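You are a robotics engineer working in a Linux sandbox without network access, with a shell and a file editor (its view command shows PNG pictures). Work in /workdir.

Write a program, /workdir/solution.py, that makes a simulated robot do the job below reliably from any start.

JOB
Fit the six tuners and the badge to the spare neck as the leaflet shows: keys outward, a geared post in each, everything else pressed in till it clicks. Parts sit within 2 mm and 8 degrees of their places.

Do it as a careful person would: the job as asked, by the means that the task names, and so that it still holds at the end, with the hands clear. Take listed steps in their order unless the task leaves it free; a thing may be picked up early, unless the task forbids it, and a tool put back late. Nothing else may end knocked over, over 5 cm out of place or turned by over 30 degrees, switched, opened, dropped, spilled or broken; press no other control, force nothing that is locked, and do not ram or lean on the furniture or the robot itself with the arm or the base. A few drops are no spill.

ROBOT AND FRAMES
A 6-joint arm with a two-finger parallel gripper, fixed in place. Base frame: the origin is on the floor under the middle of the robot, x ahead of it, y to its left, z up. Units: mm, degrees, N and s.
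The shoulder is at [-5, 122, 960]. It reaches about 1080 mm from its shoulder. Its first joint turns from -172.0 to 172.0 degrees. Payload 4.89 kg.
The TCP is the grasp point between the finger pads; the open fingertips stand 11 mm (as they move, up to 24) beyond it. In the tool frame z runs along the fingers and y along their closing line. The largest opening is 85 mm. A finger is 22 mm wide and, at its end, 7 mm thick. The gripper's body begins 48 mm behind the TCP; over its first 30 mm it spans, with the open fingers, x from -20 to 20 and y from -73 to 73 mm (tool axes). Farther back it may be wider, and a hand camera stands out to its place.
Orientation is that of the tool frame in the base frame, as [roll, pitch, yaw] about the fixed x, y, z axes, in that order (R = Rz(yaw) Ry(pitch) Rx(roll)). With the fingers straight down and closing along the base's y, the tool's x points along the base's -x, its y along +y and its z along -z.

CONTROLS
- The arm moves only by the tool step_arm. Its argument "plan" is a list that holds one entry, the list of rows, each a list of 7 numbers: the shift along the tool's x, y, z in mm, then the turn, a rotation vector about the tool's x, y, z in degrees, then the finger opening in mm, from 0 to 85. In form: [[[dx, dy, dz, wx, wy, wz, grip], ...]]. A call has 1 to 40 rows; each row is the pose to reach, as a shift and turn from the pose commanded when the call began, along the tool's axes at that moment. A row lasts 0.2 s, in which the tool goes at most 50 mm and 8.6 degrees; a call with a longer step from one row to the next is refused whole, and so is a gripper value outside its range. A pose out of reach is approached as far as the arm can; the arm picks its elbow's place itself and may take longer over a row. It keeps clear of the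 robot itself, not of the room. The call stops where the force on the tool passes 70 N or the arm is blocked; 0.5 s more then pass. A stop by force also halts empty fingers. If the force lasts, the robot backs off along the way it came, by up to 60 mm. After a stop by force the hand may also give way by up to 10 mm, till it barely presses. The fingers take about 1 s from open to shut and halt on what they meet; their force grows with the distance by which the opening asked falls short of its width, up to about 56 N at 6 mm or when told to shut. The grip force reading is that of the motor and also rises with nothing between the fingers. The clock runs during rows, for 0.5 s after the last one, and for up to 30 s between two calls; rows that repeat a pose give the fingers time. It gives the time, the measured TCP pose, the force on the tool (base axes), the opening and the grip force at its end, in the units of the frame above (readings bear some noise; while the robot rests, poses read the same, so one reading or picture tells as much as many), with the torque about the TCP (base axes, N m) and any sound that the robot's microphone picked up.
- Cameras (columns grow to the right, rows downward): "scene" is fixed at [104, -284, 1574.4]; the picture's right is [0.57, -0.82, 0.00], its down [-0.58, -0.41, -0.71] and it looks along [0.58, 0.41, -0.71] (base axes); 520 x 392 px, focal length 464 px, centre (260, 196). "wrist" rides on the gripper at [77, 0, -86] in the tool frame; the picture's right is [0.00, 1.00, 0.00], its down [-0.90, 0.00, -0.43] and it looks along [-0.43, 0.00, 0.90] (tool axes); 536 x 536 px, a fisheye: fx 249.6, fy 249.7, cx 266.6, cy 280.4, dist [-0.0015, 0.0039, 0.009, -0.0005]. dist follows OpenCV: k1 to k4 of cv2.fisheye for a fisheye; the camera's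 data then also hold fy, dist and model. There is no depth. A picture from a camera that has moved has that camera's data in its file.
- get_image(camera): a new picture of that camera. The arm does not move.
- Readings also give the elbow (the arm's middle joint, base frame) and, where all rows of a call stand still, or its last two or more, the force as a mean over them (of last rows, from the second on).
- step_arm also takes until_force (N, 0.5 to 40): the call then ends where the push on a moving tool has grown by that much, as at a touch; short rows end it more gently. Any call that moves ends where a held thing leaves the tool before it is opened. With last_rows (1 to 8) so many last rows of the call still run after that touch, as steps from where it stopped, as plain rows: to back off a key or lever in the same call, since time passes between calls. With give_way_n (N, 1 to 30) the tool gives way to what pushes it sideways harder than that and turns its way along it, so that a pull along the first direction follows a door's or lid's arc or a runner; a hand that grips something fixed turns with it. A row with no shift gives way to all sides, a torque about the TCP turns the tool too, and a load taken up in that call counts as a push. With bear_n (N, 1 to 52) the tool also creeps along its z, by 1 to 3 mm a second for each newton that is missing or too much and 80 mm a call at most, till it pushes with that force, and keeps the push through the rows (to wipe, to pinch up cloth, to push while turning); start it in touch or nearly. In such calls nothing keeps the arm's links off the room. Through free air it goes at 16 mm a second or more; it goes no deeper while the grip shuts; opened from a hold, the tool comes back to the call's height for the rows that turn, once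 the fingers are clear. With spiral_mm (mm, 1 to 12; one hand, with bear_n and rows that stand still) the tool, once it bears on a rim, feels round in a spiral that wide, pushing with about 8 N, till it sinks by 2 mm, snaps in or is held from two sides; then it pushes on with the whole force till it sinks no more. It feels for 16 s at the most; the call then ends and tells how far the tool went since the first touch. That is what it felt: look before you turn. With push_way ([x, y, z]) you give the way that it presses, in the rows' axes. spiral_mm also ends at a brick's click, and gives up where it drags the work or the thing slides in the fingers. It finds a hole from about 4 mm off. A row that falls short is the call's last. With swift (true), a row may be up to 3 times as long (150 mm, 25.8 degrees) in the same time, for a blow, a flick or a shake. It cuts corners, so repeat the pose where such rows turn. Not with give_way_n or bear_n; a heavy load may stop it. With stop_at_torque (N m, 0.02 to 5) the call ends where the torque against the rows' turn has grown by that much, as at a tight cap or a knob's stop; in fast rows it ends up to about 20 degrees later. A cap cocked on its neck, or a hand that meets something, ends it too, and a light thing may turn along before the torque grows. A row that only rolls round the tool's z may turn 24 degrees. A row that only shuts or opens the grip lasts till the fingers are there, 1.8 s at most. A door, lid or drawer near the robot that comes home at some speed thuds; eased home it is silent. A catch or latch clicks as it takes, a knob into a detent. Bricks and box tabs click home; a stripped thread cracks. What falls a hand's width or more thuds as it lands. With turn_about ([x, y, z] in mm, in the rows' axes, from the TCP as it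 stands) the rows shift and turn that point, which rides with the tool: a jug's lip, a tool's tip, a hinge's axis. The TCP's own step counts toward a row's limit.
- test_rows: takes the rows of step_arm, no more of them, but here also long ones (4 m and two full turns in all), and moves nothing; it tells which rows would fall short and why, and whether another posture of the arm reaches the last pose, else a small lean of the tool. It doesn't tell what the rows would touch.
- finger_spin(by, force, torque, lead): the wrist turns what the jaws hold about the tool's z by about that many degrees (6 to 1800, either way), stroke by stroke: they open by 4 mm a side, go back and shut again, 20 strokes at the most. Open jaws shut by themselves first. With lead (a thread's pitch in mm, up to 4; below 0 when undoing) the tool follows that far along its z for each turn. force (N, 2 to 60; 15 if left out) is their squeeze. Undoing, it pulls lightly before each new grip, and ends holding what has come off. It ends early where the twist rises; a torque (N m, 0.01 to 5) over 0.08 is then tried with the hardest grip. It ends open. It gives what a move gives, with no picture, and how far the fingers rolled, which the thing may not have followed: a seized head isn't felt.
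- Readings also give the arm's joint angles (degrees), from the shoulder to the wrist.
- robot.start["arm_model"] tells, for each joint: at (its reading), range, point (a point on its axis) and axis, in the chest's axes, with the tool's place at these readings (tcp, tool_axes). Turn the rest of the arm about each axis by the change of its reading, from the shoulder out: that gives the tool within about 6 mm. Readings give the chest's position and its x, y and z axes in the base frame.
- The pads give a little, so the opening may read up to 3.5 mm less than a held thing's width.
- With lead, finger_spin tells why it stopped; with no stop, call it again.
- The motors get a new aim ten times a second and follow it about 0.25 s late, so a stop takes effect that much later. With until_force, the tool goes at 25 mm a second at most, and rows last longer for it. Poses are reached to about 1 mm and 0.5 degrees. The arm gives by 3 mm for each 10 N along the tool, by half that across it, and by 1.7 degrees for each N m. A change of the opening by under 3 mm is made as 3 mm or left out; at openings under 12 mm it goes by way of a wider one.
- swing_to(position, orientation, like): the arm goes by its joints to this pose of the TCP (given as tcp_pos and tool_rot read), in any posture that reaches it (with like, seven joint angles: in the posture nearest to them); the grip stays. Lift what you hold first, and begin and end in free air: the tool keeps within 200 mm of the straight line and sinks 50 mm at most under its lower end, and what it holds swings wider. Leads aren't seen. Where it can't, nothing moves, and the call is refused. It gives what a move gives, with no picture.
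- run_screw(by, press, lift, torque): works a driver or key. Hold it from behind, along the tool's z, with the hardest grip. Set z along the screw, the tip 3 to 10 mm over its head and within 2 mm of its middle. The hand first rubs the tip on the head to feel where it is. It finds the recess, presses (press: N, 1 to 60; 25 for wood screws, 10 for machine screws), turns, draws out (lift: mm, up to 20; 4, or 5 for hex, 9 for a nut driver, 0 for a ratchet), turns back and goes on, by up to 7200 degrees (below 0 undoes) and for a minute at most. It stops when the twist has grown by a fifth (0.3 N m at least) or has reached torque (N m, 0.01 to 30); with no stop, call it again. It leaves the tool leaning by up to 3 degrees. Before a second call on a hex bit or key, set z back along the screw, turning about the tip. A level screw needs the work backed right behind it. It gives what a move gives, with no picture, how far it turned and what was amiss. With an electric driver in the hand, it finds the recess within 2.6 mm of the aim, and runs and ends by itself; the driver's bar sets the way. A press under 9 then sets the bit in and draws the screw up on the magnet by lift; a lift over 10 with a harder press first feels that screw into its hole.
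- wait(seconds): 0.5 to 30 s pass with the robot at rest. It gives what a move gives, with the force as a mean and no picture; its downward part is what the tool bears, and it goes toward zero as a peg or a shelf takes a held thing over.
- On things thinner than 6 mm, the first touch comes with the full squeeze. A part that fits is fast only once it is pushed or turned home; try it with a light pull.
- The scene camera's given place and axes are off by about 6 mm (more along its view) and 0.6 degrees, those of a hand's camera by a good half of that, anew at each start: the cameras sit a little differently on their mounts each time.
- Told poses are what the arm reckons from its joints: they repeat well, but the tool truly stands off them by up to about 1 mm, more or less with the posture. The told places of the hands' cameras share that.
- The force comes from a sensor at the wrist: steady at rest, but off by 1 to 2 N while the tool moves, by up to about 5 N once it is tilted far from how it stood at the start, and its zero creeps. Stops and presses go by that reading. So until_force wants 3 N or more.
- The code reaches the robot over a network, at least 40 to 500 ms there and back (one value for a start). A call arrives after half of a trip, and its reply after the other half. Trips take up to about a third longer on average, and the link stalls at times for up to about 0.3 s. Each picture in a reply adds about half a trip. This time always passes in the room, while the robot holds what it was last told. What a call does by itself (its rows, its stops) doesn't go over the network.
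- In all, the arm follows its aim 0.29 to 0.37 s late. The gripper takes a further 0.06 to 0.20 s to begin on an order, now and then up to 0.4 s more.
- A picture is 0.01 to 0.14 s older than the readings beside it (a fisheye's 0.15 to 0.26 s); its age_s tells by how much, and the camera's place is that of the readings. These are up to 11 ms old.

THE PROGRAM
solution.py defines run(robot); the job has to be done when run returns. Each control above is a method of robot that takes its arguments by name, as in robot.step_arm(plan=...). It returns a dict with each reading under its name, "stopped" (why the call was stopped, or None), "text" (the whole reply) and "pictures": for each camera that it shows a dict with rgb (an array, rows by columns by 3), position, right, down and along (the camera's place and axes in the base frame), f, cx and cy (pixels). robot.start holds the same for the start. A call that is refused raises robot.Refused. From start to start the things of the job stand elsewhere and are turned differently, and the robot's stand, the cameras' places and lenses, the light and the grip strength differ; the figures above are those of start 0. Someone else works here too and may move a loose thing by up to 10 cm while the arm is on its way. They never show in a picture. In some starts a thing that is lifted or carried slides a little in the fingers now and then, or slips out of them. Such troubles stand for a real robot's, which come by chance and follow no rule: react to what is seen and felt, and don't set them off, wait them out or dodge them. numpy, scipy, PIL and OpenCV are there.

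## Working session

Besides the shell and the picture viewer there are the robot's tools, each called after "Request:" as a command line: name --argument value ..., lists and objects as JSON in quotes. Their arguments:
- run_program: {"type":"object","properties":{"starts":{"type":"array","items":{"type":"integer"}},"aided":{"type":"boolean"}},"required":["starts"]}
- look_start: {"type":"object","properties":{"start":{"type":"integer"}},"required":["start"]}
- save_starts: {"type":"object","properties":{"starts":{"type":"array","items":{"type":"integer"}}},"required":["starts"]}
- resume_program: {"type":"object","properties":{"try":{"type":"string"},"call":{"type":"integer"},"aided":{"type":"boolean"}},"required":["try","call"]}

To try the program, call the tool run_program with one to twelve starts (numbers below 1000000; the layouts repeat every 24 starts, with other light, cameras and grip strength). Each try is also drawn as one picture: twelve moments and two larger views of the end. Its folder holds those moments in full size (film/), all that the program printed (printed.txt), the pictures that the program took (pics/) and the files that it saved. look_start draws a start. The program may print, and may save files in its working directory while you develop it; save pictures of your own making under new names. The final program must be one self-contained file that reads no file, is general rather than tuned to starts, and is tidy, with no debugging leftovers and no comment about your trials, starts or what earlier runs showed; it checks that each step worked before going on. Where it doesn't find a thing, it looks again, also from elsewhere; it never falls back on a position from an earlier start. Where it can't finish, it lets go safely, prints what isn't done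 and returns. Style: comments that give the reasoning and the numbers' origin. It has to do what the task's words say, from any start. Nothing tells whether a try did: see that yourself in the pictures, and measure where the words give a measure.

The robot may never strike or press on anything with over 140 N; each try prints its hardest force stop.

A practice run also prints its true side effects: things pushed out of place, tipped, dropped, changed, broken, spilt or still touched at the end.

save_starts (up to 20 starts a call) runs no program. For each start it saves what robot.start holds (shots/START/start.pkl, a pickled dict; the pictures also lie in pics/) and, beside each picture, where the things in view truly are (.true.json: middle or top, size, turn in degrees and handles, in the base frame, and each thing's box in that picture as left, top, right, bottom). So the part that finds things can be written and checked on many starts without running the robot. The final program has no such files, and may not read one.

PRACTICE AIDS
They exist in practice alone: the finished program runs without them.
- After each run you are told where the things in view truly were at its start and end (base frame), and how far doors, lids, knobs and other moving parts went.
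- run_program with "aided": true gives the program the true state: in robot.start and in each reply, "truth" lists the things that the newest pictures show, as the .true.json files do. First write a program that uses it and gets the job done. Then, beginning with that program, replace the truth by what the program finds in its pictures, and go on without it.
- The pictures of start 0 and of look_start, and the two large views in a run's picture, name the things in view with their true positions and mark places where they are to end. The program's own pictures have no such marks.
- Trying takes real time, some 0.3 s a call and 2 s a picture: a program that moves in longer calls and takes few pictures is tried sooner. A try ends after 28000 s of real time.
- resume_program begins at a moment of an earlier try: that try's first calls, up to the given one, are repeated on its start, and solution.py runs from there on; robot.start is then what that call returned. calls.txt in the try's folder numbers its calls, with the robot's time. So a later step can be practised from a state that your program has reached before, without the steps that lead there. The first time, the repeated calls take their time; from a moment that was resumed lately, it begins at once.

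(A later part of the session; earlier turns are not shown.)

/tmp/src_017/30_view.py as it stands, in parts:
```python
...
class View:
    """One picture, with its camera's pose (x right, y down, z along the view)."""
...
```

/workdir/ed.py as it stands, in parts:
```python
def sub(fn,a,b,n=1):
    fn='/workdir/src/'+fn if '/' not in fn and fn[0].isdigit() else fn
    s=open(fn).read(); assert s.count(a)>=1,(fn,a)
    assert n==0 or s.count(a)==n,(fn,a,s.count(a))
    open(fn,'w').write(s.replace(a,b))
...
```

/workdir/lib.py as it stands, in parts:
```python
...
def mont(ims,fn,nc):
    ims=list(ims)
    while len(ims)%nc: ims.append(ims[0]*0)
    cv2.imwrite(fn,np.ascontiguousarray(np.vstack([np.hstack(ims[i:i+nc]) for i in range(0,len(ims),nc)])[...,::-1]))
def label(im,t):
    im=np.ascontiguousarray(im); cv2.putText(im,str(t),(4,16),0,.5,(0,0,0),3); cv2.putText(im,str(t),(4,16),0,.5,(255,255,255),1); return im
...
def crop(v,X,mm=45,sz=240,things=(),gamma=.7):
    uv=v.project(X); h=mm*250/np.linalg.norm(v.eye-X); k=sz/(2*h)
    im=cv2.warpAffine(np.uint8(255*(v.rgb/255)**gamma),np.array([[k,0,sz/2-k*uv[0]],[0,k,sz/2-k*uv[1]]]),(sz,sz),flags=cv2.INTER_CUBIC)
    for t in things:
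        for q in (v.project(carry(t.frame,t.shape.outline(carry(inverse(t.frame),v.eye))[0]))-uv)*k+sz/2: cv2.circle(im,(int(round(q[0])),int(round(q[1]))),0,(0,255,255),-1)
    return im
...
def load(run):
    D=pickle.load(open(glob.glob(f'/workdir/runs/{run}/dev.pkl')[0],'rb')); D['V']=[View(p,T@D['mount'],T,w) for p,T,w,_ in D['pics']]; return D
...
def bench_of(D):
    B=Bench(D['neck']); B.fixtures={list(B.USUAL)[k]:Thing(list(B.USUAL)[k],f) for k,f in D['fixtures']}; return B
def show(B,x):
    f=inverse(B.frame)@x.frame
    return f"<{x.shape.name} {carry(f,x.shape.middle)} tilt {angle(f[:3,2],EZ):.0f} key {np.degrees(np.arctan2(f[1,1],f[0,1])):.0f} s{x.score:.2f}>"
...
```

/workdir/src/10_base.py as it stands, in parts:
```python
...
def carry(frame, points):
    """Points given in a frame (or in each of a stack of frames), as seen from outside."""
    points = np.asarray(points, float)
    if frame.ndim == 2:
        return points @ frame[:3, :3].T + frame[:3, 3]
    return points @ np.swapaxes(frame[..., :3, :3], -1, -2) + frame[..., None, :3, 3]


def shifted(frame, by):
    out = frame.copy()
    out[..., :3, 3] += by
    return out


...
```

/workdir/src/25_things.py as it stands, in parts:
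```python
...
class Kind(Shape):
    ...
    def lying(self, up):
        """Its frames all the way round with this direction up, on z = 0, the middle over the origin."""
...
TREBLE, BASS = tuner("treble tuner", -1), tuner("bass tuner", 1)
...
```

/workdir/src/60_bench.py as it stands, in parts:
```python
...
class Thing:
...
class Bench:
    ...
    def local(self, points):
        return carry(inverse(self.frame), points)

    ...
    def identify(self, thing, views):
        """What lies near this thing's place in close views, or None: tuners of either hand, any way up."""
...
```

```bash
cd /workdir; cat dev.py dev_slip.py lib.py t_p.py mkdet.py t_j.py lv.py ed.py t_e.py tr.py
```

```text
# ======== DEV ONLY
import pickle, time, traceback
_log = open('dev.log', 'w'); _pics = []; _t0 = time.time(); _S = {'neck': np.eye(4), 'depth': 0}
np.set_printoptions(precision=1, suppress=True, linewidth=200)
def _p(*a): print('%4.0f' % (time.time() - _t0), ' ' * _S['depth'], *a, file=_log, flush=True)
def _f(x):
    if isinstance(x, Thing):
        f = inverse(_S['neck']) @ x.frame
        return f"<{getattr(x.shape, 'name', '?')} {carry(f, x.shape.middle)} tilt {angle(f[:3, 2], EZ):.0f} key {np.degrees(np.arctan2(f[1, 1], f[0, 1])):.0f} s{x.score:.2f}>"
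    if isinstance(x, Plan):
        return f"<plan {x.cost:.1f} w{x.width}" + (f" tilt {angle(x.pick[:3, 2], -EZ):.0f}" if x.pick is not None else '') + '>'
    if isinstance(x, Kind): return x.name
    if isinstance(x, np.ndarray) and x.shape == (4, 4): return f"@{(inverse(_S['neck']) @ x)[:3, 3]}"
    if isinstance(x, np.ndarray) and x.shape == (3,): return f"{carry(inverse(_S['neck']), x)}"
    if isinstance(x, float): return '%.2f' % x
    if isinstance(x, (list, tuple, np.ndarray)): return f'[{len(x)}]'
    return str(x)[:40]
def _wrap(cls, name, before=True, after=True):
    fn = getattr(cls, name)
    def w(self, *a, **k):
        if before: _p('>' + name, *map(_f, a))
        _S['depth'] += 1
        try: r = fn(self, *a, **k)
        except Exception as e:
            _S['depth'] -= 1; _p('!' + name, repr(e)[:150]); raise
        _S['depth'] -= 1
        if after and r is not None: _p('<' + name, _f(r))
        return r
    setattr(cls, name, w)
for _n in 'survey search_for fit_one clear_head go_over withdraw'.split(): _wrap(Job, _n)
for _n in 'tamp drag'.split(): _wrap(Worker, _n)
for _n in 'inspect bring'.split(): _wrap(Job, _n, False)
_wrap(Worker, 'let_go', False); _wrap(Bench, 'fixtures_stand', False)
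_take = Worker.take
def _take2(self, thing, plan): _p('take', _f(plan), '->', _f(Thing(thing.shape, plan.target))); _take(self, thing, plan)
Worker.take = _take2
def _dev():
    send, look, init, regard, find_parts = Arm.send, Arm.look, Job.__init__, Worker.regard_load, Bench.find_parts
    def send_(self, tools, **o):
        r = send(self, tools, **o); d = self.reading; _S['calls'] = _S.get('calls', 0) + 1
        if 'bear_n' in o or r or 'heard' in d['text']:
            extra = [l for l in d['text'].splitlines() if l.startswith('heard')]
            _p(f"send#{_S['calls']} t{d['time_s']}", {k: v for k, v in o.items() if k != 'push_way'}, _f(self.tool), 'off', self.tool[:3, 3] - tools[-1][:3, 3], 'tilt %.0f' % angle(self.tool[:3, 2], -EZ), 'F', d.get('mean force', d['force']), 'w', d['grip_width'], extra, (r or '').split(': ', 1)[-1][:45])
        return r
    def look_(self):
        r = self.call(self.robot.get_image, camera='wrist'); pic = r['pictures']['wrist']; _S['calls'] = _S.get('calls', 0) + 1
        _S['truth'] = r.get('truth'); _S['all'] = _S.get('all', []) + [r.get('truth')]; v = View(pic, self.tool @ self.mount, self.tool, self.width); v.index = len(_pics)
        _pics.append((pic, self.tool, self.width, r.get('truth')))
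        return v
    def init_(self, arm, neck):
        _S['neck'] = neck; _S['job'] = self; _p('neck', neck[:3, 3], yaw_of(neck), 'mount', arm.mount[:3, 3]); init(self, arm, neck)
    def regard_(self, *A):
        a = self.load; regard(self, *A); b = self.load; d = inverse(a.frame) @ b.frame
        _S.setdefault('held', []).append((len(_pics) - 1, KINDS.index(a.shape), a.frame, b.frame))
        tr = [t for t in _S['truth'] or [] if np.linalg.norm(t['centre'] - carry(self.arm.tool, b.middle)) < 15]
        _p(f'regard pic{len(_pics) - 1} moved', b.middle - a.middle, a.frame[:3, :3] @ turn_of(d[:3, :3]), 'lean %.0f' % angle(b.frame[:3, 2], -EZ),
           *[f"truth-est {self.arm.tool[:3, :3].T @ (t['centre'] - carry(self.arm.tool, b.middle))} tilt {t.get('tilt')} vs {angle((self.arm.tool @ b.frame)[:3, 2], EZ):.0f}" for t in tr])
    def find_parts_(self, *a, **k):
        find_parts(self, *a, **k)
        for kind in a[1]: _p('found', *[_f(t).replace(kind.name, kind.name[:2]) for t in self.loose if t.shape is kind], k or '')
    Arm.send, Arm.look, Job.__init__, Worker.regard_load, Bench.find_parts = send_, look_, init_, regard_, find_parts_
    seated = Bench.shows_seated
    def seated_(self, kind, seat, views):
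        r = seated(self, kind, seat, views); _S.setdefault('seated', []).append(([v.index for v in views], KINDS.index(kind), seat, r)); _p('seated', [v.index for v in views], r); return r
    Bench.shows_seated = seated_
    global refine
    refine0 = refine
    def refine_(shape, frame, views, *a, **k):
        r = refine0(shape, frame, views, *a, **k)
        import sys
        if sys._getframe(1).f_code.co_name == 'approach':
            _p(f'lastlook pic{views[0].index} s{r[0]:.2f} moved', carry(r[1], shape.middle) - carry(frame, shape.middle), turn_of(r[1][:3, :3] @ frame[:3, :3].T))
            _S.setdefault('last', []).append((views[0].index, KINDS.index(shape), frame, r[1]))
        return r
    refine = refine_
_dev()
_run = run
def run(robot):
    try: _run(robot)
    except Exception: traceback.print_exc(file=_log); print(traceback.format_exc()[-400:])
    _p('end'); j = _S.get('job')
    pickle.dump(dict(pics=_pics, neck=_S['neck'], mount=j and j.arm.mount, held=_S.get('held'), seated=_S.get('seated'), last=_S.get('last'),
                     fixtures=j and [(list(Bench.USUAL).index(k), t.frame) for k, t in j.bench.fixtures.items()]), open('dev.pkl', 'wb'))

# ======== DEV: injected troubles
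def _inject():
    take, regard = Worker.take, Worker.regard_load; rng = {}
    def R(self): return rng.setdefault(0, np.random.default_rng(int(self.bench.frame[0, 3] * 100)))
    def take_(self, thing, plan):
        take(self, thing, plan); r = R(self); key = (thing.shape.name, len(self.bench.fitted))
        if key not in rng and r.random() < P_SLIP:
            rng[key] = 1
            goal = self.arm.aim @ pose(axes=turn(EY * r.uniform(-35, 10)))
            goal = shifted(self.planner.aloft(goal, self.load), -r.uniform(5, 22) * EZ)
            if self.planner.room(goal[None], 40, self.bench.solids(), 10)[0] > 3 and self.bench.local(goal[:3, 3])[0] > -190: self.feel(goal, pace=5)
            if self.bench.local(self.arm.tool[:3, 3])[0] > -190:
                _p('INJECTED slip'); self.arm.grip(min(self.width + 14, 85)); self.arm.grip(0); self.check_load()
    def regard_(self, *a):
        regard(self, *a); r = R(self)
        if self.load.shape.keyed and r.random() < P_YAW:
            y = r.choice([-4, -3, 3, 4]); _p('INJECTED yaw', y); self.load = Thing(self.load.shape, self.load.frame @ flat_pose(0, 0, 0, y), self.load.score)
    Worker.take, Worker.regard_load = take_, regard_
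P_SLIP, P_YAW = 0.6, 0.5
_inject()
import glob,pickle,time,json,sys
for _f in sorted(glob.glob('/workdir/src/*.py')): exec(compile(open(_f).read(),_f,'exec'))
np.set_printoptions(precision=1,suppress=True,linewidth=170)
def mont(ims,fn,nc):
    ims=list(ims)
    while len(ims)%nc: ims.append(ims[0]*0)
    cv2.imwrite(fn,np.ascontiguousarray(np.vstack([np.hstack(ims[i:i+nc]) for i in range(0,len(ims),nc)])[...,::-1]))
def label(im,t):
    im=np.ascontiguousarray(im); cv2.putText(im,str(t),(4,16),0,.5,(0,0,0),3); cv2.putText(im,str(t),(4,16),0,.5,(255,255,255),1); return im
def plane(v,F,a,b,res,grid=None):
    """picture on the xy plane of frame F; columns: a range along x, rows: b range along y"""
    G=lattice(np.arange(*b,res),np.arange(*a,res),[0])[:,[1,0,2]].reshape(len(np.arange(*b,res)),-1,3)
    im=sample(v.rgb,v.project(carry(F,G)))
    if grid:
        for x in np.arange(np.ceil(a[0]/grid)*grid,a[1],grid): im[::3,int((x-a[0])/res)]=(0,255,0) if x==0 else 255
        for y in np.arange(np.ceil(b[0]/grid)*grid,b[1],grid): im[int((y-b[0])/res),::3]=(0,255,0) if y==0 else 255
    return im
def survey(s,kinds=('sur','cal','high')):
    M,F,fn=pickle.load(open('/workdir/MF.pkl','rb'))[s]; L=pickle.load(open('/workdir/'+fn,'rb'))
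    tr={}
    for x in L:
        for t in x[4] or []: tr[(t['name'],tuple(np.round(np.array(t['centre'])/6)))]=t
    T=[]
    for t in tr.values():
        if not any(u['name']==t['name'] and np.linalg.norm(np.subtract(u['centre'],t['centre']))<5 for u in T): T.append(t)
    return F,[View(p,T_@M,T_,w) for n,p,T_,w,_ in L if n in kinds],T
def mosaic(V,F,a,b,z,res,grid=None,power=6):
    G=lattice(np.arange(*b,res),np.arange(*a,res),[z])[:,[1,0,2]].reshape(len(np.arange(*b,res)),-1,3); X=carry(F,G); S=0;W=1e-30
    for v in V:
        uv=v.project(X); w=sample(v.usable,uv)*(100/np.linalg.norm(X-v.eye,axis=2))**power; S=S+w[...,None]*sample(v.rgb,uv); W=W+w
    im=np.uint8(255*(S/W[...,None]/255)**.7)
    if grid:
        for x in np.arange(np.ceil(a[0]/grid)*grid,a[1],grid): im[::4,int((x-a[0])/res)]=(0,255,0) if x==0 else 255
        for y in np.arange(np.ceil(b[0]/grid)*grid,b[1],grid): im[int((y-b[0])/res),::4]=(0,255,0) if y==0 else 255
    return im
def crop(v,X,mm=45,sz=240,things=(),gamma=.7):
    uv=v.project(X); h=mm*250/np.linalg.norm(v.eye-X); k=sz/(2*h)
    im=cv2.warpAffine(np.uint8(255*(v.rgb/255)**gamma),np.array([[k,0,sz/2-k*uv[0]],[0,k,sz/2-k*uv[1]]]),(sz,sz),flags=cv2.INTER_CUBIC)
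    for t in things:
        for q in (v.project(carry(t.frame,t.shape.outline(carry(inverse(t.frame),v.eye))[0]))-uv)*k+sz/2: cv2.circle(im,(int(round(q[0])),int(round(q[1]))),0,(0,255,255),-1)
    return im
def bench(s):
    F,V,T=survey(s,('sur','cal')); B=Bench(shifted(F,[0,0,-49])); B.fixtures={sh:Thing(sh,f) for sh,f in zip(B.USUAL,pickle.load(open('/workdir/FX.pkl','rb'))[s])}
    B.loose=[Thing(KINDS[k],f,c) for k,f,c in pickle.load(open(f'/tmp/loose{s}.pkl','rb'))]
    return B,V,T
def load(run):
    D=pickle.load(open(glob.glob(f'/workdir/runs/{run}/dev.pkl')[0],'rb')); D['V']=[View(p,T@D['mount'],T,w) for p,T,w,_ in D['pics']]; return D
def heldpics(D,sel=None,sz=200,over=True):
    ims=[]
    for i,k,a,b in D['held']:
        if sel is None or sel(i,KINDS[k]):
            v=D['V'][i]; t=Thing(KINDS[k],v.tool@b); ims.append(label(crop(v,t.middle,32 if k<3 else 22,sz,[t] if over else []),i))
    return ims
def bench_of(D):
    B=Bench(D['neck']); B.fixtures={list(B.USUAL)[k]:Thing(list(B.USUAL)[k],f) for k,f in D['fixtures']}; return B
def show(B,x):
    f=inverse(B.frame)@x.frame
    return f"<{x.shape.name} {carry(f,x.shape.middle)} tilt {angle(f[:3,2],EZ):.0f} key {np.degrees(np.arctan2(f[1,1],f[0,1])):.0f} s{x.score:.2f}>"
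class FakeRobot:
    def __init__(s,n): s.start=pickle.load(open(f'/workdir/shots/{n}/start.pkl','rb'))
def job_of(n,B):
    arm=Arm(FakeRobot(n)); J=Job(arm,B.frame); J.bench.fixtures,J.bench.loose=B.fixtures,B.loose; return J
# play the job's planning through on the detected layouts, without the robot
from lib import *
import resource
def settle(kind,f):
    levers=kind.surface.mean(0)-kind.hull; u=u0=f[2,:3]
    if kind.keyed and angle(kind.ups[:8],u).min()<9: u=kind.ups[angle(kind.ups[:8],u).argmin()]
    else:
      for _ in range(600):
        h=levers@u; w=np.exp((h-h.max())/.1); u=unit(u-.002*w@levers/w.sum())
    R=f[:3,:3]@swing(u,u0); m=carry(f,kind.middle); return pose(m-R@kind.middle,R)
def det(s):
    F,fx,L=pickle.load(open(f'/workdir/det/{s}.pkl','rb')); B=Bench(F)
    B.fixtures={list(B.USUAL)[k]:Thing(list(B.USUAL)[k],f) for k,f in fx}; B.loose=[Thing(KINDS[k],f,c) for k,f,c in L]; B.admit([])
    return job_of(s,B)
def play(s,only=None):
    J=det(s); B=J.bench; Pl=J.planner; out=[]; T0=time.time()
    def bring(x,seat,detour):
        t0=time.time(); k=x.shape
        p,a=J.plan(x,seat,detour); b=a if a.cost<p.cost else p
        o=show(B,x).replace(' tuner','')+f" {'fit' if b is p else 'aside' if b.width else 'DRAG'}(%.0f w%d t%.0f/%.0f%s)"%(b.cost,b.width,angle(b.pick[:3,2],-EZ),angle((b.target@inverse(x.frame)@b.pick)[:3,2],-EZ),' SLIM' if Pl.slim else '')
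        B.loose.remove(x)
        if b is p: B.fitted.append(Thing(k,seat))
        else:
            y=Thing(k,b.target,x.score)
            if b.width:
                if B.in_socket(y): y=Thing(k,shifted(b.target,-6*EZ),x.score)
                else: o+=' rel%.0f h%.0f'%(angle(b.target[:3,2],EZ),Pl.height(b.target,k)); g=settle(k,b.target); y=Thing(k,shifted(g,-EZ*Pl.height(g,k)),x.score)
            B.loose.append(y); o+=f'->{B.local(y.middle).round()[:2]} {angle(y.frame[:3,2],EZ):.0f}'
        if (b is not p and not (k is POST and b.cost<9)) or b.cost>16 or time.time()-t0>15: out.append('   '+o+' %.0fs'%(time.time()-t0))
    def persist(step,done,tries):
        for a in range(min(tries,6)):
            try:
                if done(): return True
                step(a)
            except Setback as e: out.append('   SETBACK '+str(e))
        return done()
    def inspect(x): B.tried.append(x.middle); return x
    J.bring,J.persist,J.inspect,J.survey,J.finish=bring,persist,inspect,lambda *a:None,lambda *a:False
    try:
        J.clear_head(); out.append('   --cleared')
        for k in only or KINDS:
            while B.vacant(k): J.fit_one(k)
    except Setback as e: out.append('   FAILED '+str(e))
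    print(s,'%.0fs'%(time.time()-T0),resource.getrusage(0).ru_maxrss//1024,'MB\n'+'\n'.join(out),flush=True)
if __name__=='__main__':
    for s in map(int,sys.argv[1:]): play(s)
# detect everything in the recorded surveys of the 24 layouts with the current code
from lib import *
import resource
for s in map(int,sys.argv[1:]):
    F,V,T=survey(s,('sur','cal')); B=Bench(shifted(F,[0,0,-49])); t0=time.time()
    B.find_fixtures(V); B.find_parts(V,KINDS); B.find_parts(V,[k for k in KINDS if B.lacks(k)],thorough=True)
    pickle.dump((B.frame,[(list(B.USUAL).index(k),t.frame) for k,t in B.fixtures.items()],[(KINDS.index(t.shape),t.frame,t.score) for t in B.loose]),open(f'/workdir/det/{s}.pkl','wb'))
    print(s,len(V),len(B.fixtures),[' '.join('%.2f'%t.score for t in B.parts(k)[len(seats(k))-1:]) for k in KINDS],'%.0fs'%(time.time()-t0),resource.getrusage(0).ru_maxrss//1024,'MB',flush=True)
from lib import *
# replay the first survey of recorded runs and compare with the truth
for r in sys.argv[1:]:
    D=load(r); B=Bench(D['neck']); t0=time.time()
    import re
    first=min(i for i,*_ in D['last'])-3
    V=D['V'][:first]
    V=[v for v in V]
    B.find_fixtures(V); B.find_parts(V,KINDS); B.find_parts(V,[k for k in KINDS if B.lacks(k)],thorough=True)
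    T=[]
    for p in D['pics'][:first]:
        for t in p[3] or []:
            if any(w in t['name'] for w in ('tuner','post','badge')) and not any(w in t['name'] for w in ('tray','rack','block','leaflet')) and not any(np.linalg.norm(np.subtract(t['centre'],u['centre']))<4 for u in T): T.append(t)
    hit=set(); ghosts=[]
    for x in B.loose:
        m=[i for i,t in enumerate(T) if np.linalg.norm(t['centre']-x.middle)<8 and x.shape.name.split()[0] in t['name']]
        if m: hit.add(m[0])
        else: ghosts.append(show(B,x))
    print(r,len(V),'views',len(B.fixtures),'fixtures','truth',len(T),'missed',[(t['name'],B.local(t['centre']),t.get('tilt')) for i,t in enumerate(T) if i not in hit],'ghosts',ghosts,'min true',min(x.score for x in B.loose if show(B,x) not in ghosts),'%.0fs'%(time.time()-t0),flush=True)
import sys,re
r=sys.argv[1]; a=int(sys.argv[2]); b=int(sys.argv[3]); pat=sys.argv[4] if len(sys.argv)>4 else None
L=open(f'runs/{r}/dev.log').read().splitlines()
for i,l in enumerate(L):
    if a<=i<b and (pat is None or re.search(pat,l)):
        l=re.sub(r' +',' ',l).replace("the force on the tool changed by as much as w","touch").replace("it sank and bears again, or is held from two","sank").replace("'until_force'","uf").replace("'bear_n'","bear").replace("'spiral_mm'","sp").replace(' tuner','').replace('[ ','[').replace(' ]',']').replace(' []','').replace("Setback(","(")
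        print(i,l.strip().split(' ',1)[-1][:250])
def sub(fn,a,b,n=1):
    fn='/workdir/src/'+fn if '/' not in fn and fn[0].isdigit() else fn
    s=open(fn).read(); assert s.count(a)>=1,(fn,a)
    assert n==0 or s.count(a)==n,(fn,a,s.count(a))
    open(fn,'w').write(s.replace(a,b))
def between(fn,a,b,new):
    """replace from the start of a up to (not including) b; b=None: to the end"""
    fn='/workdir/src/'+fn if '/' not in fn and fn[0].isdigit() else fn
    s=open(fn).read(); assert s.count(a)==1,(fn,a,s.count(a)); i=s.index(a); j=len(s) if b is None else s.index(b,i+1)
    open(fn,'w').write(s[:i]+new+s[j:])
from lib import *
r=sys.argv[1]; D=load(r); F=D['neck']; idx=[int(x) for x in sys.argv[2].split(',')]; X=np.array([float(x) for x in sys.argv[3].split(',')])
mm=float(sys.argv[4]) if len(sys.argv)>4 else 40
ims=[]
for i in idx:
    v=D['V'][i]; ims.append(label(crop(v,carry(F,X),mm,300),i))
    for t in D['pics'][i][3] or []:
        c=carry(inverse(F),t['centre'])
        if np.linalg.norm(c-X)<mm: print(i,t['name'],c,t.get('tilt'),t.get('yaw_deg',t.get('turn')))
mont(ims,'v/a.png',min(len(ims),4))
# usage: tr.py RUN name from to : distinct true places of things with that name
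import pickle,sys,numpy as np
np.set_printoptions(precision=0,suppress=True)
D=pickle.load(open(f'/workdir/runs/{sys.argv[1]}/dev.pkl','rb')); Fi=np.linalg.inv(D['neck']); seen=[]
for i in range(int(sys.argv[3]),min(int(sys.argv[4]),len(D['pics']))):
    for t in D['pics'][i][3] or []:
        if sys.argv[2] in t['name']:
            c=(Fi@np.r_[t['centre'],1])[:3]
            for s in seen:
                if np.linalg.norm(s[0]-c)<3 and abs((s[1].get('tilt') or 0)-(t.get('tilt') or 0))<8: s[2].append(i); break
            else: seen.append((c,t,[i]))
for c,t,idx in seen: print(t['name'],c,'tilt',t.get('tilt'),'pics',idx[0],'..',idx[-1],len(idx))
```

```bash
cd /workdir; export OMP_NUM_THREADS=1 OPENBLAS_NUM_THREADS=1; cp -r det /tmp/det_old; ls runs | tr '\n' ' '; (timeout 560 python mkdet.py 0 1 2 3 4 5 6 7 8 9 10 11 > /tmp/m1.txt 2>&1 &) ; timeout 560 python mkdet.py 12 13 14 15 16 17 18 19 20 21 22 23 > /tmp/m2.txt 2>&1; sleep 5; cat /tmp/m1.txt /tmp/m2.txt
```

```text
002_start1 004_start0 005_start0 006_start0 007_start0 008_start0 008_start1 008_start10 008_start11 008_start2 008_start3 008_start4 008_start5 008_start6 008_start7 008_start8 008_start9 009_start0 010_start12 010_start13 010_start14 010_start15 010_start16 010_start17 010_start18 010_start19 010_start20 010_start21 010_start22 010_start23 011_start0 012_start1 012_start2 012_start3 012_start4 013_start1 013_start4 014_start1 014_start3 014_start4 014_start5 014_start6 014_start7 015_start26 015_start32 015_start34 015_start37 016_start34 017_start56 017_start57 017_start58 017_start59 017_start60 017_start61 0 29 4 ['0.44', '0.46', '0.37', '0.38 0.21 0.20', '0.63'] 31s 434 MB
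1 28 4 ['0.43', '0.53', '0.46', '0.59', '0.56'] 28s 520 MB
2 29 4 ['0.48', '0.49', '0.38 0.28', '0.60', '0.47'] 28s 523 MB
3 27 4 ['0.47', '0.44', '0.31', '0.47', '0.55'] 27s 526 MB
4 27 4 ['0.42', '0.46', '0.35', '0.40', '0.56'] 28s 526 MB
5 29 4 ['0.54', '0.50', '0.43 0.26', '0.58', '0.63'] 35s 526 MB
6 27 4 ['0.34', '0.44 0.21', '0.37', '0.52', '0.56'] 28s 529 MB
7 27 4 ['0.41', '0.48', '0.33 0.21', '0.53', '0.66'] 28s 529 MB
8 29 4 ['0.48', '0.48 0.23', '0.39', '0.58', '0.54'] 27s 529 MB
9 27 4 ['0.52', '0.47', '0.36 0.30', '0.46', '0.59'] 29s 533 MB
10 27 4 ['0.51', '0.61 0.28', '0.41', '0.70', '0.73'] 31s 533 MB
11 28 4 ['0.47', '0.52', '0.37', '0.52', '0.69'] 35s 533 MB
12 26 4 ['0.51', '0.43', '0.27', '0.64 0.24', '0.62'] 41s 402 MB
13 27 4 ['0.46', '0.41', '0.30', '0.46', '0.53'] 28s 491 MB
14 29 4 ['0.51', '0.55', '0.43 0.29', '0.56', '0.66'] 26s 516 MB
15 27 4 ['0.45', '0.42', '0.27', '0.39', '0.42'] 42s 529 MB
16 24 4 ['0.39', '0.27 0.21', '0.37', '0.52', '0.44'] 105s 529 MB
17 24 4 ['0.34', '0.32', '0.22 0.22', '0.29 0.21', '0.36'] 47s 529 MB
18 28 4 ['0.43', '0.51 0.22', '0.43', '0.47', '0.53'] 35s 529 MB
19 29 4 ['0.43', '0.49', '0.46', '0.41', '0.55'] 37s 534 MB
20 27 4 ['0.51', '0.48', '0.48', '0.49 0.23', '0.78'] 33s 537 MB
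21 29 4 ['0.43', '0.52 0.28', '0.41 0.26', '0.52', '0.64'] 29s 537 MB
22 24 4 ['0.44', '0.43', '0.42', '0.55', '0.60'] 23s 537 MB
23 29 4 ['0.47', '0.39 0.23', '0.37', '0.47', '0.50'] 28s 537 MB
```

```bash
cd /workdir; ps aux | grep python | head; cat /tmp/m1.txt /tmp/m2.txt | wc -l; ls runs/017_start*/dev.pkl
```

```text
agent     7147  0.0  0.0   4320  2644 ?        S    22:15   0:00 grep python
24
runs/017_start56/dev.pkl
runs/017_start58/dev.pkl
runs/017_start59/dev.pkl
runs/017_start61/dev.pkl
```

```bash
cd /workdir; export OMP_NUM_THREADS=1 OPENBLAS_NUM_THREADS=1; cat > t_l.py <<'E'
from lib import *
def ident(run,idx,kind,at):
    D=load(run); B=bench_of(D); V=[D['V'][i] for i in idx]; t0=time.time()
    th=Thing(kind,shifted(kind.lying(kind.ups[0])[0],carry(B.frame,at)),.3)
    r=B.identify(th,V); print(run,idx,r and show(B,r),'%.0fs'%(time.time()-t0))
    for i in idx[:1]:
        for t in D['pics'][i][3] or []:
            c=B.local(t['centre'])
            if np.linalg.norm(c-at)<40: print('   truth',t['name'],c,t.get('tilt'))
    return [label(crop(v,carry(B.frame,np.add(at,[0,0,10])),40,300,[r] if r else []),i) for i,v in zip(idx,V)]
ims=ident('017_start58',[62,63,64],TREBLE,np.array([-73,256,0.]))
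mont(ims,'v/a.png',3)
E
python t_l.py; python tr.py 017_start61 tuner 60 140; grep -n "inspect\|identify" runs/017_start61/dev.log | head -30
```

```text
017_start58 [62, 63, 64] <bass tuner [-73.2 256.1  15.5] tilt 132 key -170 s0.59> 15s
   truth bass tuner [-73.4 256.1  14.9] 132
treble tuner [38. -2. 51.] tilt 0 pics 60 .. 139 80
treble tuner [ 38. -46.  51.] tilt 0 pics 60 .. 139 80
treble tuner [ 62. 110.  11.] tilt 47 pics 60 .. 77 18
bass tuner [-172.  244.   21.] tilt 2 pics 60 .. 139 80
bass tuner [-58. 378.  11.] tilt 47 pics 60 .. 139 80
bass tuner [-62. 253.  11.] tilt 47 pics 60 .. 139 80
tuner cap [-189. -196.   22.] tilt 0 pics 60 .. 139 80
tuner cap [-146. -197.   22.] tilt 0 pics 60 .. 139 80
tuner cap [-103. -199.   22.] tilt 0 pics 60 .. 139 80
tuner cap [ -60. -199.   22.] tilt 0 pics 60 .. 139 80
treble tuner [81. 96. 14.] tilt 132 pics 78 .. 139 62
10: 275   <inspect <treble tuner [ 62.3 108.7  12.6] tilt 47 key 38 s0.49>
12: 321   <inspect <treble tuner [-140.3  142.7   21.8] tilt 1 key -2 s0.52>
19: 362   <inspect <treble tuner [-133.1  451.7   10.5] tilt 20 key -169 s0.52>
31: 428   <inspect <treble tuner [ 62.2 108.8  12.5] tilt 48 key 38 s0.55>
33: 462   <inspect <treble tuner [ 62.2 108.7  12.2] tilt 47 key 39 s0.52>
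42: 612   <inspect <treble tuner [ 62.3 108.8  12.9] tilt 48 key 38 s0.52>
47: 658   !inspect Setback('there is no treble tuner where one was expected')
130:1972   !inspect Setback('there is no treble tuner where one was expected')
188:2812   <inspect <treble tuner [81.9 95.5 15.4] tilt 133 key 19 s0.45>
192:2855   <inspect <treble tuner [-113.6  448.    16.5] tilt 90 key 55 s0.43>
208:2944   <inspect <bass tuner [-61.9 252.   11.9] tilt 45 key 100 s0.52>
212:3003   <inspect <bass tuner [-123.8  437.5    9.7] tilt 19 key -72 s0.53>
225:3069   <inspect <bass tuner [-56.9 377.2  12.6] tilt 48 key 4 s0.46>
238:3145   <inspect <bass tuner [-171.5  243.9   22.1] tilt 2 key 179 s0.47>
247:3196   <inspect <post [-56.2  62.7  22.8] tilt 3 key 45 s0.48>
256:3243   <inspect <post [  -5.2 -315.    23.1] tilt 1 key 45 s0.35>
263:3282   <inspect <post [ -45.5 -287.6   22.6] tilt 1 key 45 s0.40>
272:3327   <inspect <post [ 104.4 -219.6   22.6] tilt 2 key 45 s0.44>
281:3373   <inspect <post [ 102.3 -159.9   22.7] tilt 3 key 45 s0.49>
290:3420   <inspect <post [125.9 150.   23.3] tilt 3 key 45 s0.42>
299:3469   <inspect <cap [ -16.7 -201.3   22.5] tilt 0 key 45 s0.53>
308:3520   <inspect <cap [  26.4 -202.1   22.9] tilt 0 key 45 s0.54>
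317:3581   <inspect <cap [ -59.5 -200.3   22.2] tilt 0 key 45 s0.44>
325:3631   <inspect <cap [-102.4 -199.1   22.3] tilt 0 key 45 s0.46>
334:3697   <inspect <cap [-145.2 -197.9   22.3] tilt 0 key 45 s0.41>
341:3751   <inspect <cap [-188.3 -197.1   22.3] tilt 0 key 45 s0.35>
350:3824   <inspect <badge [84.5  1.2  6.4] tilt 0 key 45 s0.57>
```

```bash
cd /workdir; export OMP_NUM_THREADS=1 OPENBLAS_NUM_THREADS=1; timeout 570 python t_j.py 017_start56 017_start58 017_start59 017_start61 015_start26 015_start32 015_start34 015_start37 2>&1 | cut -c1-600
```

```text
017_start56 32 views 4 fixtures truth 16 missed [] ghosts ['<cap [  52.8 -227.1   22.6] tilt 0 key 135 s0.64>', '<cap [   9.8 -227.    22.3] tilt 0 key 135 s0.62>', '<badge [73.  74.4  6. ] tilt 0 key 135 s0.65>'] min true 0.42573584196594644 46s
```

```bash
cd /workdir; export OMP_NUM_THREADS=1 OPENBLAS_NUM_THREADS=1; /usr/bin/time -v timeout 300 python t_j.py 017_start58 2>&1 | cut -c1-600 | head -20; python - <<'E'
import pickle
D=pickle.load(open('/workdir/runs/017_start58/dev.pkl','rb')); print(len(D['pics']), min(i for i,*_ in D['last']))
E
```

```text
bash: line 200: /usr/bin/time: No such file or directory
731 37
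```

View /workdir/v/a.png

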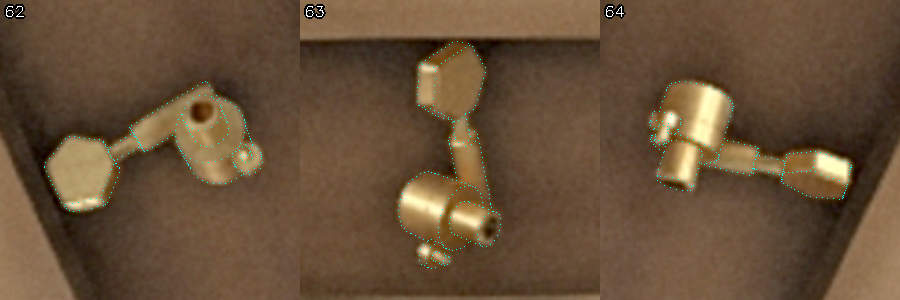

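```bash
cd /workdir; export OMP_NUM_THREADS=1 OPENBLAS_NUM_THREADS=1; python - <<'E'
from ed import sub
sub('/workdir/lib.py',"D['V']=[View(p,T@D['mount'],T,w) for p,T,w,_ in D['pics']]; return D","D['V']=Lazy(D); return D")
sub('/workdir/lib.py',"def load(run):","""class Lazy:
    def __init__(s,D): s.D=D; s.c={}
    def __len__(s): return len(s.D['pics'])
    def __getitem__(s,i):
        if isinstance(i,slice): return [s[k] for k in range(*i.indices(len(s)))]
        if i not in s.c:
            p,T,w,_=s.D['pics'][i]; s.c[i]=View(p,T@s.D['mount'],T,w)
        return s.c[i]
def load(run):""")
E
(timeout 500 python t_j.py 017_start58 017_start59 017_start61 > /tmp/j1.txt 2>&1 &); timeout 500 python t_j.py 015_start26 015_start32 015_start34 015_start37 > /tmp/j2.txt 2>&1; cut -c1-700 /tmp/j1.txt /tmp/j2.txt
```

```text
017_start58 34 views 4 fixtures truth 16 missed [] ghosts ['<cap [  60.9 -231.9   22.6] tilt 0 key 90 s0.62>', '<cap [  18.  -235.3   22.4] tilt 0 key 90 s0.61>', '<cap [-208.  -295.8    3.1] tilt 0 key 90 s0.26>', '<cap [-117.7 -237.7   14.4] tilt 0 key 90 s0.24>', '<badge [-79.2  45.1   5.9] tilt 0 key 90 s0.68>'] min true 0.429622171644901 45s
017_start59 33 views 4 fixtures truth 17 missed [] ghosts ['<bass tuner [-38.6 378.5  10.7] tilt 19 key -116 s0.24>', '<cap [  58.8 -235.    22.4] tilt 0 key 90 s0.56>', '<badge [-222.1 -251.1    6.1] tilt 0 key 90 s0.60>'] min true 0.4022819992644574 48s
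015_start26 36 views 4 fixtures truth 18 missed [] ghosts ['<badge [-97.5  55.5   5.8] tilt 0 key 90 s0.69>'] min true 0.37555806873307984 47s
015_start32 34 views 4 fixtures truth 16 missed [] ghosts ['<cap [   8.  -226.7   22.9] tilt 0 key 135 s0.48>', '<cap [  51.  -226.8   22.9] tilt 0 key 135 s0.46>', '<cap [-209.3 -295.3    3. ] tilt 0 key 135 s0.23>', '<badge [73.3 74.6  5.9] tilt 0 key 135 s0.54>'] min true 0.3999927426187975 39s
015_start34 35 views 4 fixtures truth 16 missed [] ghosts ['<post [ 213.3 -125.4   23.2] tilt 4 key 90 s0.22>', '<cap [  60.7 -231.9   22.2] tilt 0 key 90 s0.58>', '<cap [  17.5 -235.3   22.2] tilt 0 key 90 s0.52>', '<badge [-79.5  45.    5.9] tilt 0 key 90 s0.66>'] min true 0.3149922552528487 347s
015_start37 35 views 4 fixtures truth 16 missed [] ghosts ['<cap [  26.  -201.8   22.8] tilt 0 key 45 s0.71>', '<cap [ -16.9 -200.6   22.8] tilt 0 key 45 s0.69>', '<badge [84.5  1.3  5.6] tilt 0 key 45 s0.60>'] min true 0.4023828060308437 35s
```

```bash
cd /workdir; export OMP_NUM_THREADS=1 OPENBLAS_NUM_THREADS=1; (nohup python t_p.py 0 1 2 3 4 5 11 13 14 > /tmp/p1.txt 2>&1 &); (nohup python t_p.py 15 16 17 18 19 20 21 22 23 > /tmp/p2.txt 2>&1 &) ; sleep 570; cat /tmp/p1.txt /tmp/p2.txt
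```

```text
0 100s 123 MB
   --cleared
1 89s 267 MB
   --cleared
2 81s 278 MB
   --cleared
3 129s 278 MB
   <badge [-61.5  -9.9   6.2] tilt 0 key 90 s0.55> aside(11 w22 t20/2) rel22 h0->[-142.  445.] 0 3s
   --cleared
   <post [ 186.1 -241.2   22.6] tilt 4 key 90 s0.31> aside(49 w16 t50/50) rel3 h0->[-198.  422.] 0 33s
4 110s 278 MB
   --cleared
15 113s 156 MB
   --cleared
   <post [56.9 88.6  5.5] tilt 85 key -65 s0.48> aside(37 w13 t5/6) rel84 h0->[-130.  454.] 87 2s
   <post [-129.6  454.     5.7] tilt 87 key 105 s0.48> fit(19 w13 t57/30) 1s
16 89s 277 MB
   --cleared
   <bass [-60.2 299.3  12.7] tilt 49 key -93 s0.45> aside(18 w18 t16/42) rel18 h-0->[-124.  432.] 21 2s
17 109s 280 MB
   --cleared
18 102s 280 MB
   --cleared
   <treble [55.6 98.3  9.5] tilt 20 key -8 s0.66> aside(27 w20 t0/2) rel19 h0->[-127.  429.] 21 10s
   <treble [-44.6 235.6  11.6] tilt 48 key 103 s0.50> aside(24 w52 t12/14) rel22 h0->[-133.  453.] 18 4s
19 92s 282 MB
   --cleared
   <bass [66.2 43.4 11.8] tilt 45 key 111 s0.60> aside(27 w52 t12/38) rel21 h0->[-132.  446.] 16 2s
```

```bash
cd /workdir; sleep 420; tail -n +11 /tmp/p1.txt; tail -n +17 /tmp/p2.txt; ps aux | grep t_p.py | wc -l
```

```text
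4 110s 278 MB
   --cleared
5 76s 278 MB
   --cleared
11 72s 284 MB
   --cleared
13 68s 284 MB
   --cleared
14 71s 284 MB
   --cleared
20 80s 287 MB
   --cleared
   <treble [-61.5 171.8  12. ] tilt 47 key 97 s0.51> aside(22 w18 t18/38) rel22 h0->[-150.  534.] 21 4s
21 78s 287 MB
   --cleared
22 64s 287 MB
   --cleared
   <treble [-43.9 355.3  12.6] tilt 48 key 112 s0.44> aside(28 w52 t12/42) rel18 h-0->[-128.  461.] 14 2s
23 75s 287 MB
   <treble [-75.9  13.7   9.5] tilt 20 key -175 s0.68> aside(14 w20 t12/10) rel19 h-0->[-109.  407.] 21 2s
   --cleared
1
```

```bash
cd /workdir; cat src/*.py dev.py > solution.py; rm -rf /tmp/src_018; cp -r src /tmp/src_018; python -c "import ast;ast.parse(open('solution.py').read())"
```

```text
(no output)
```

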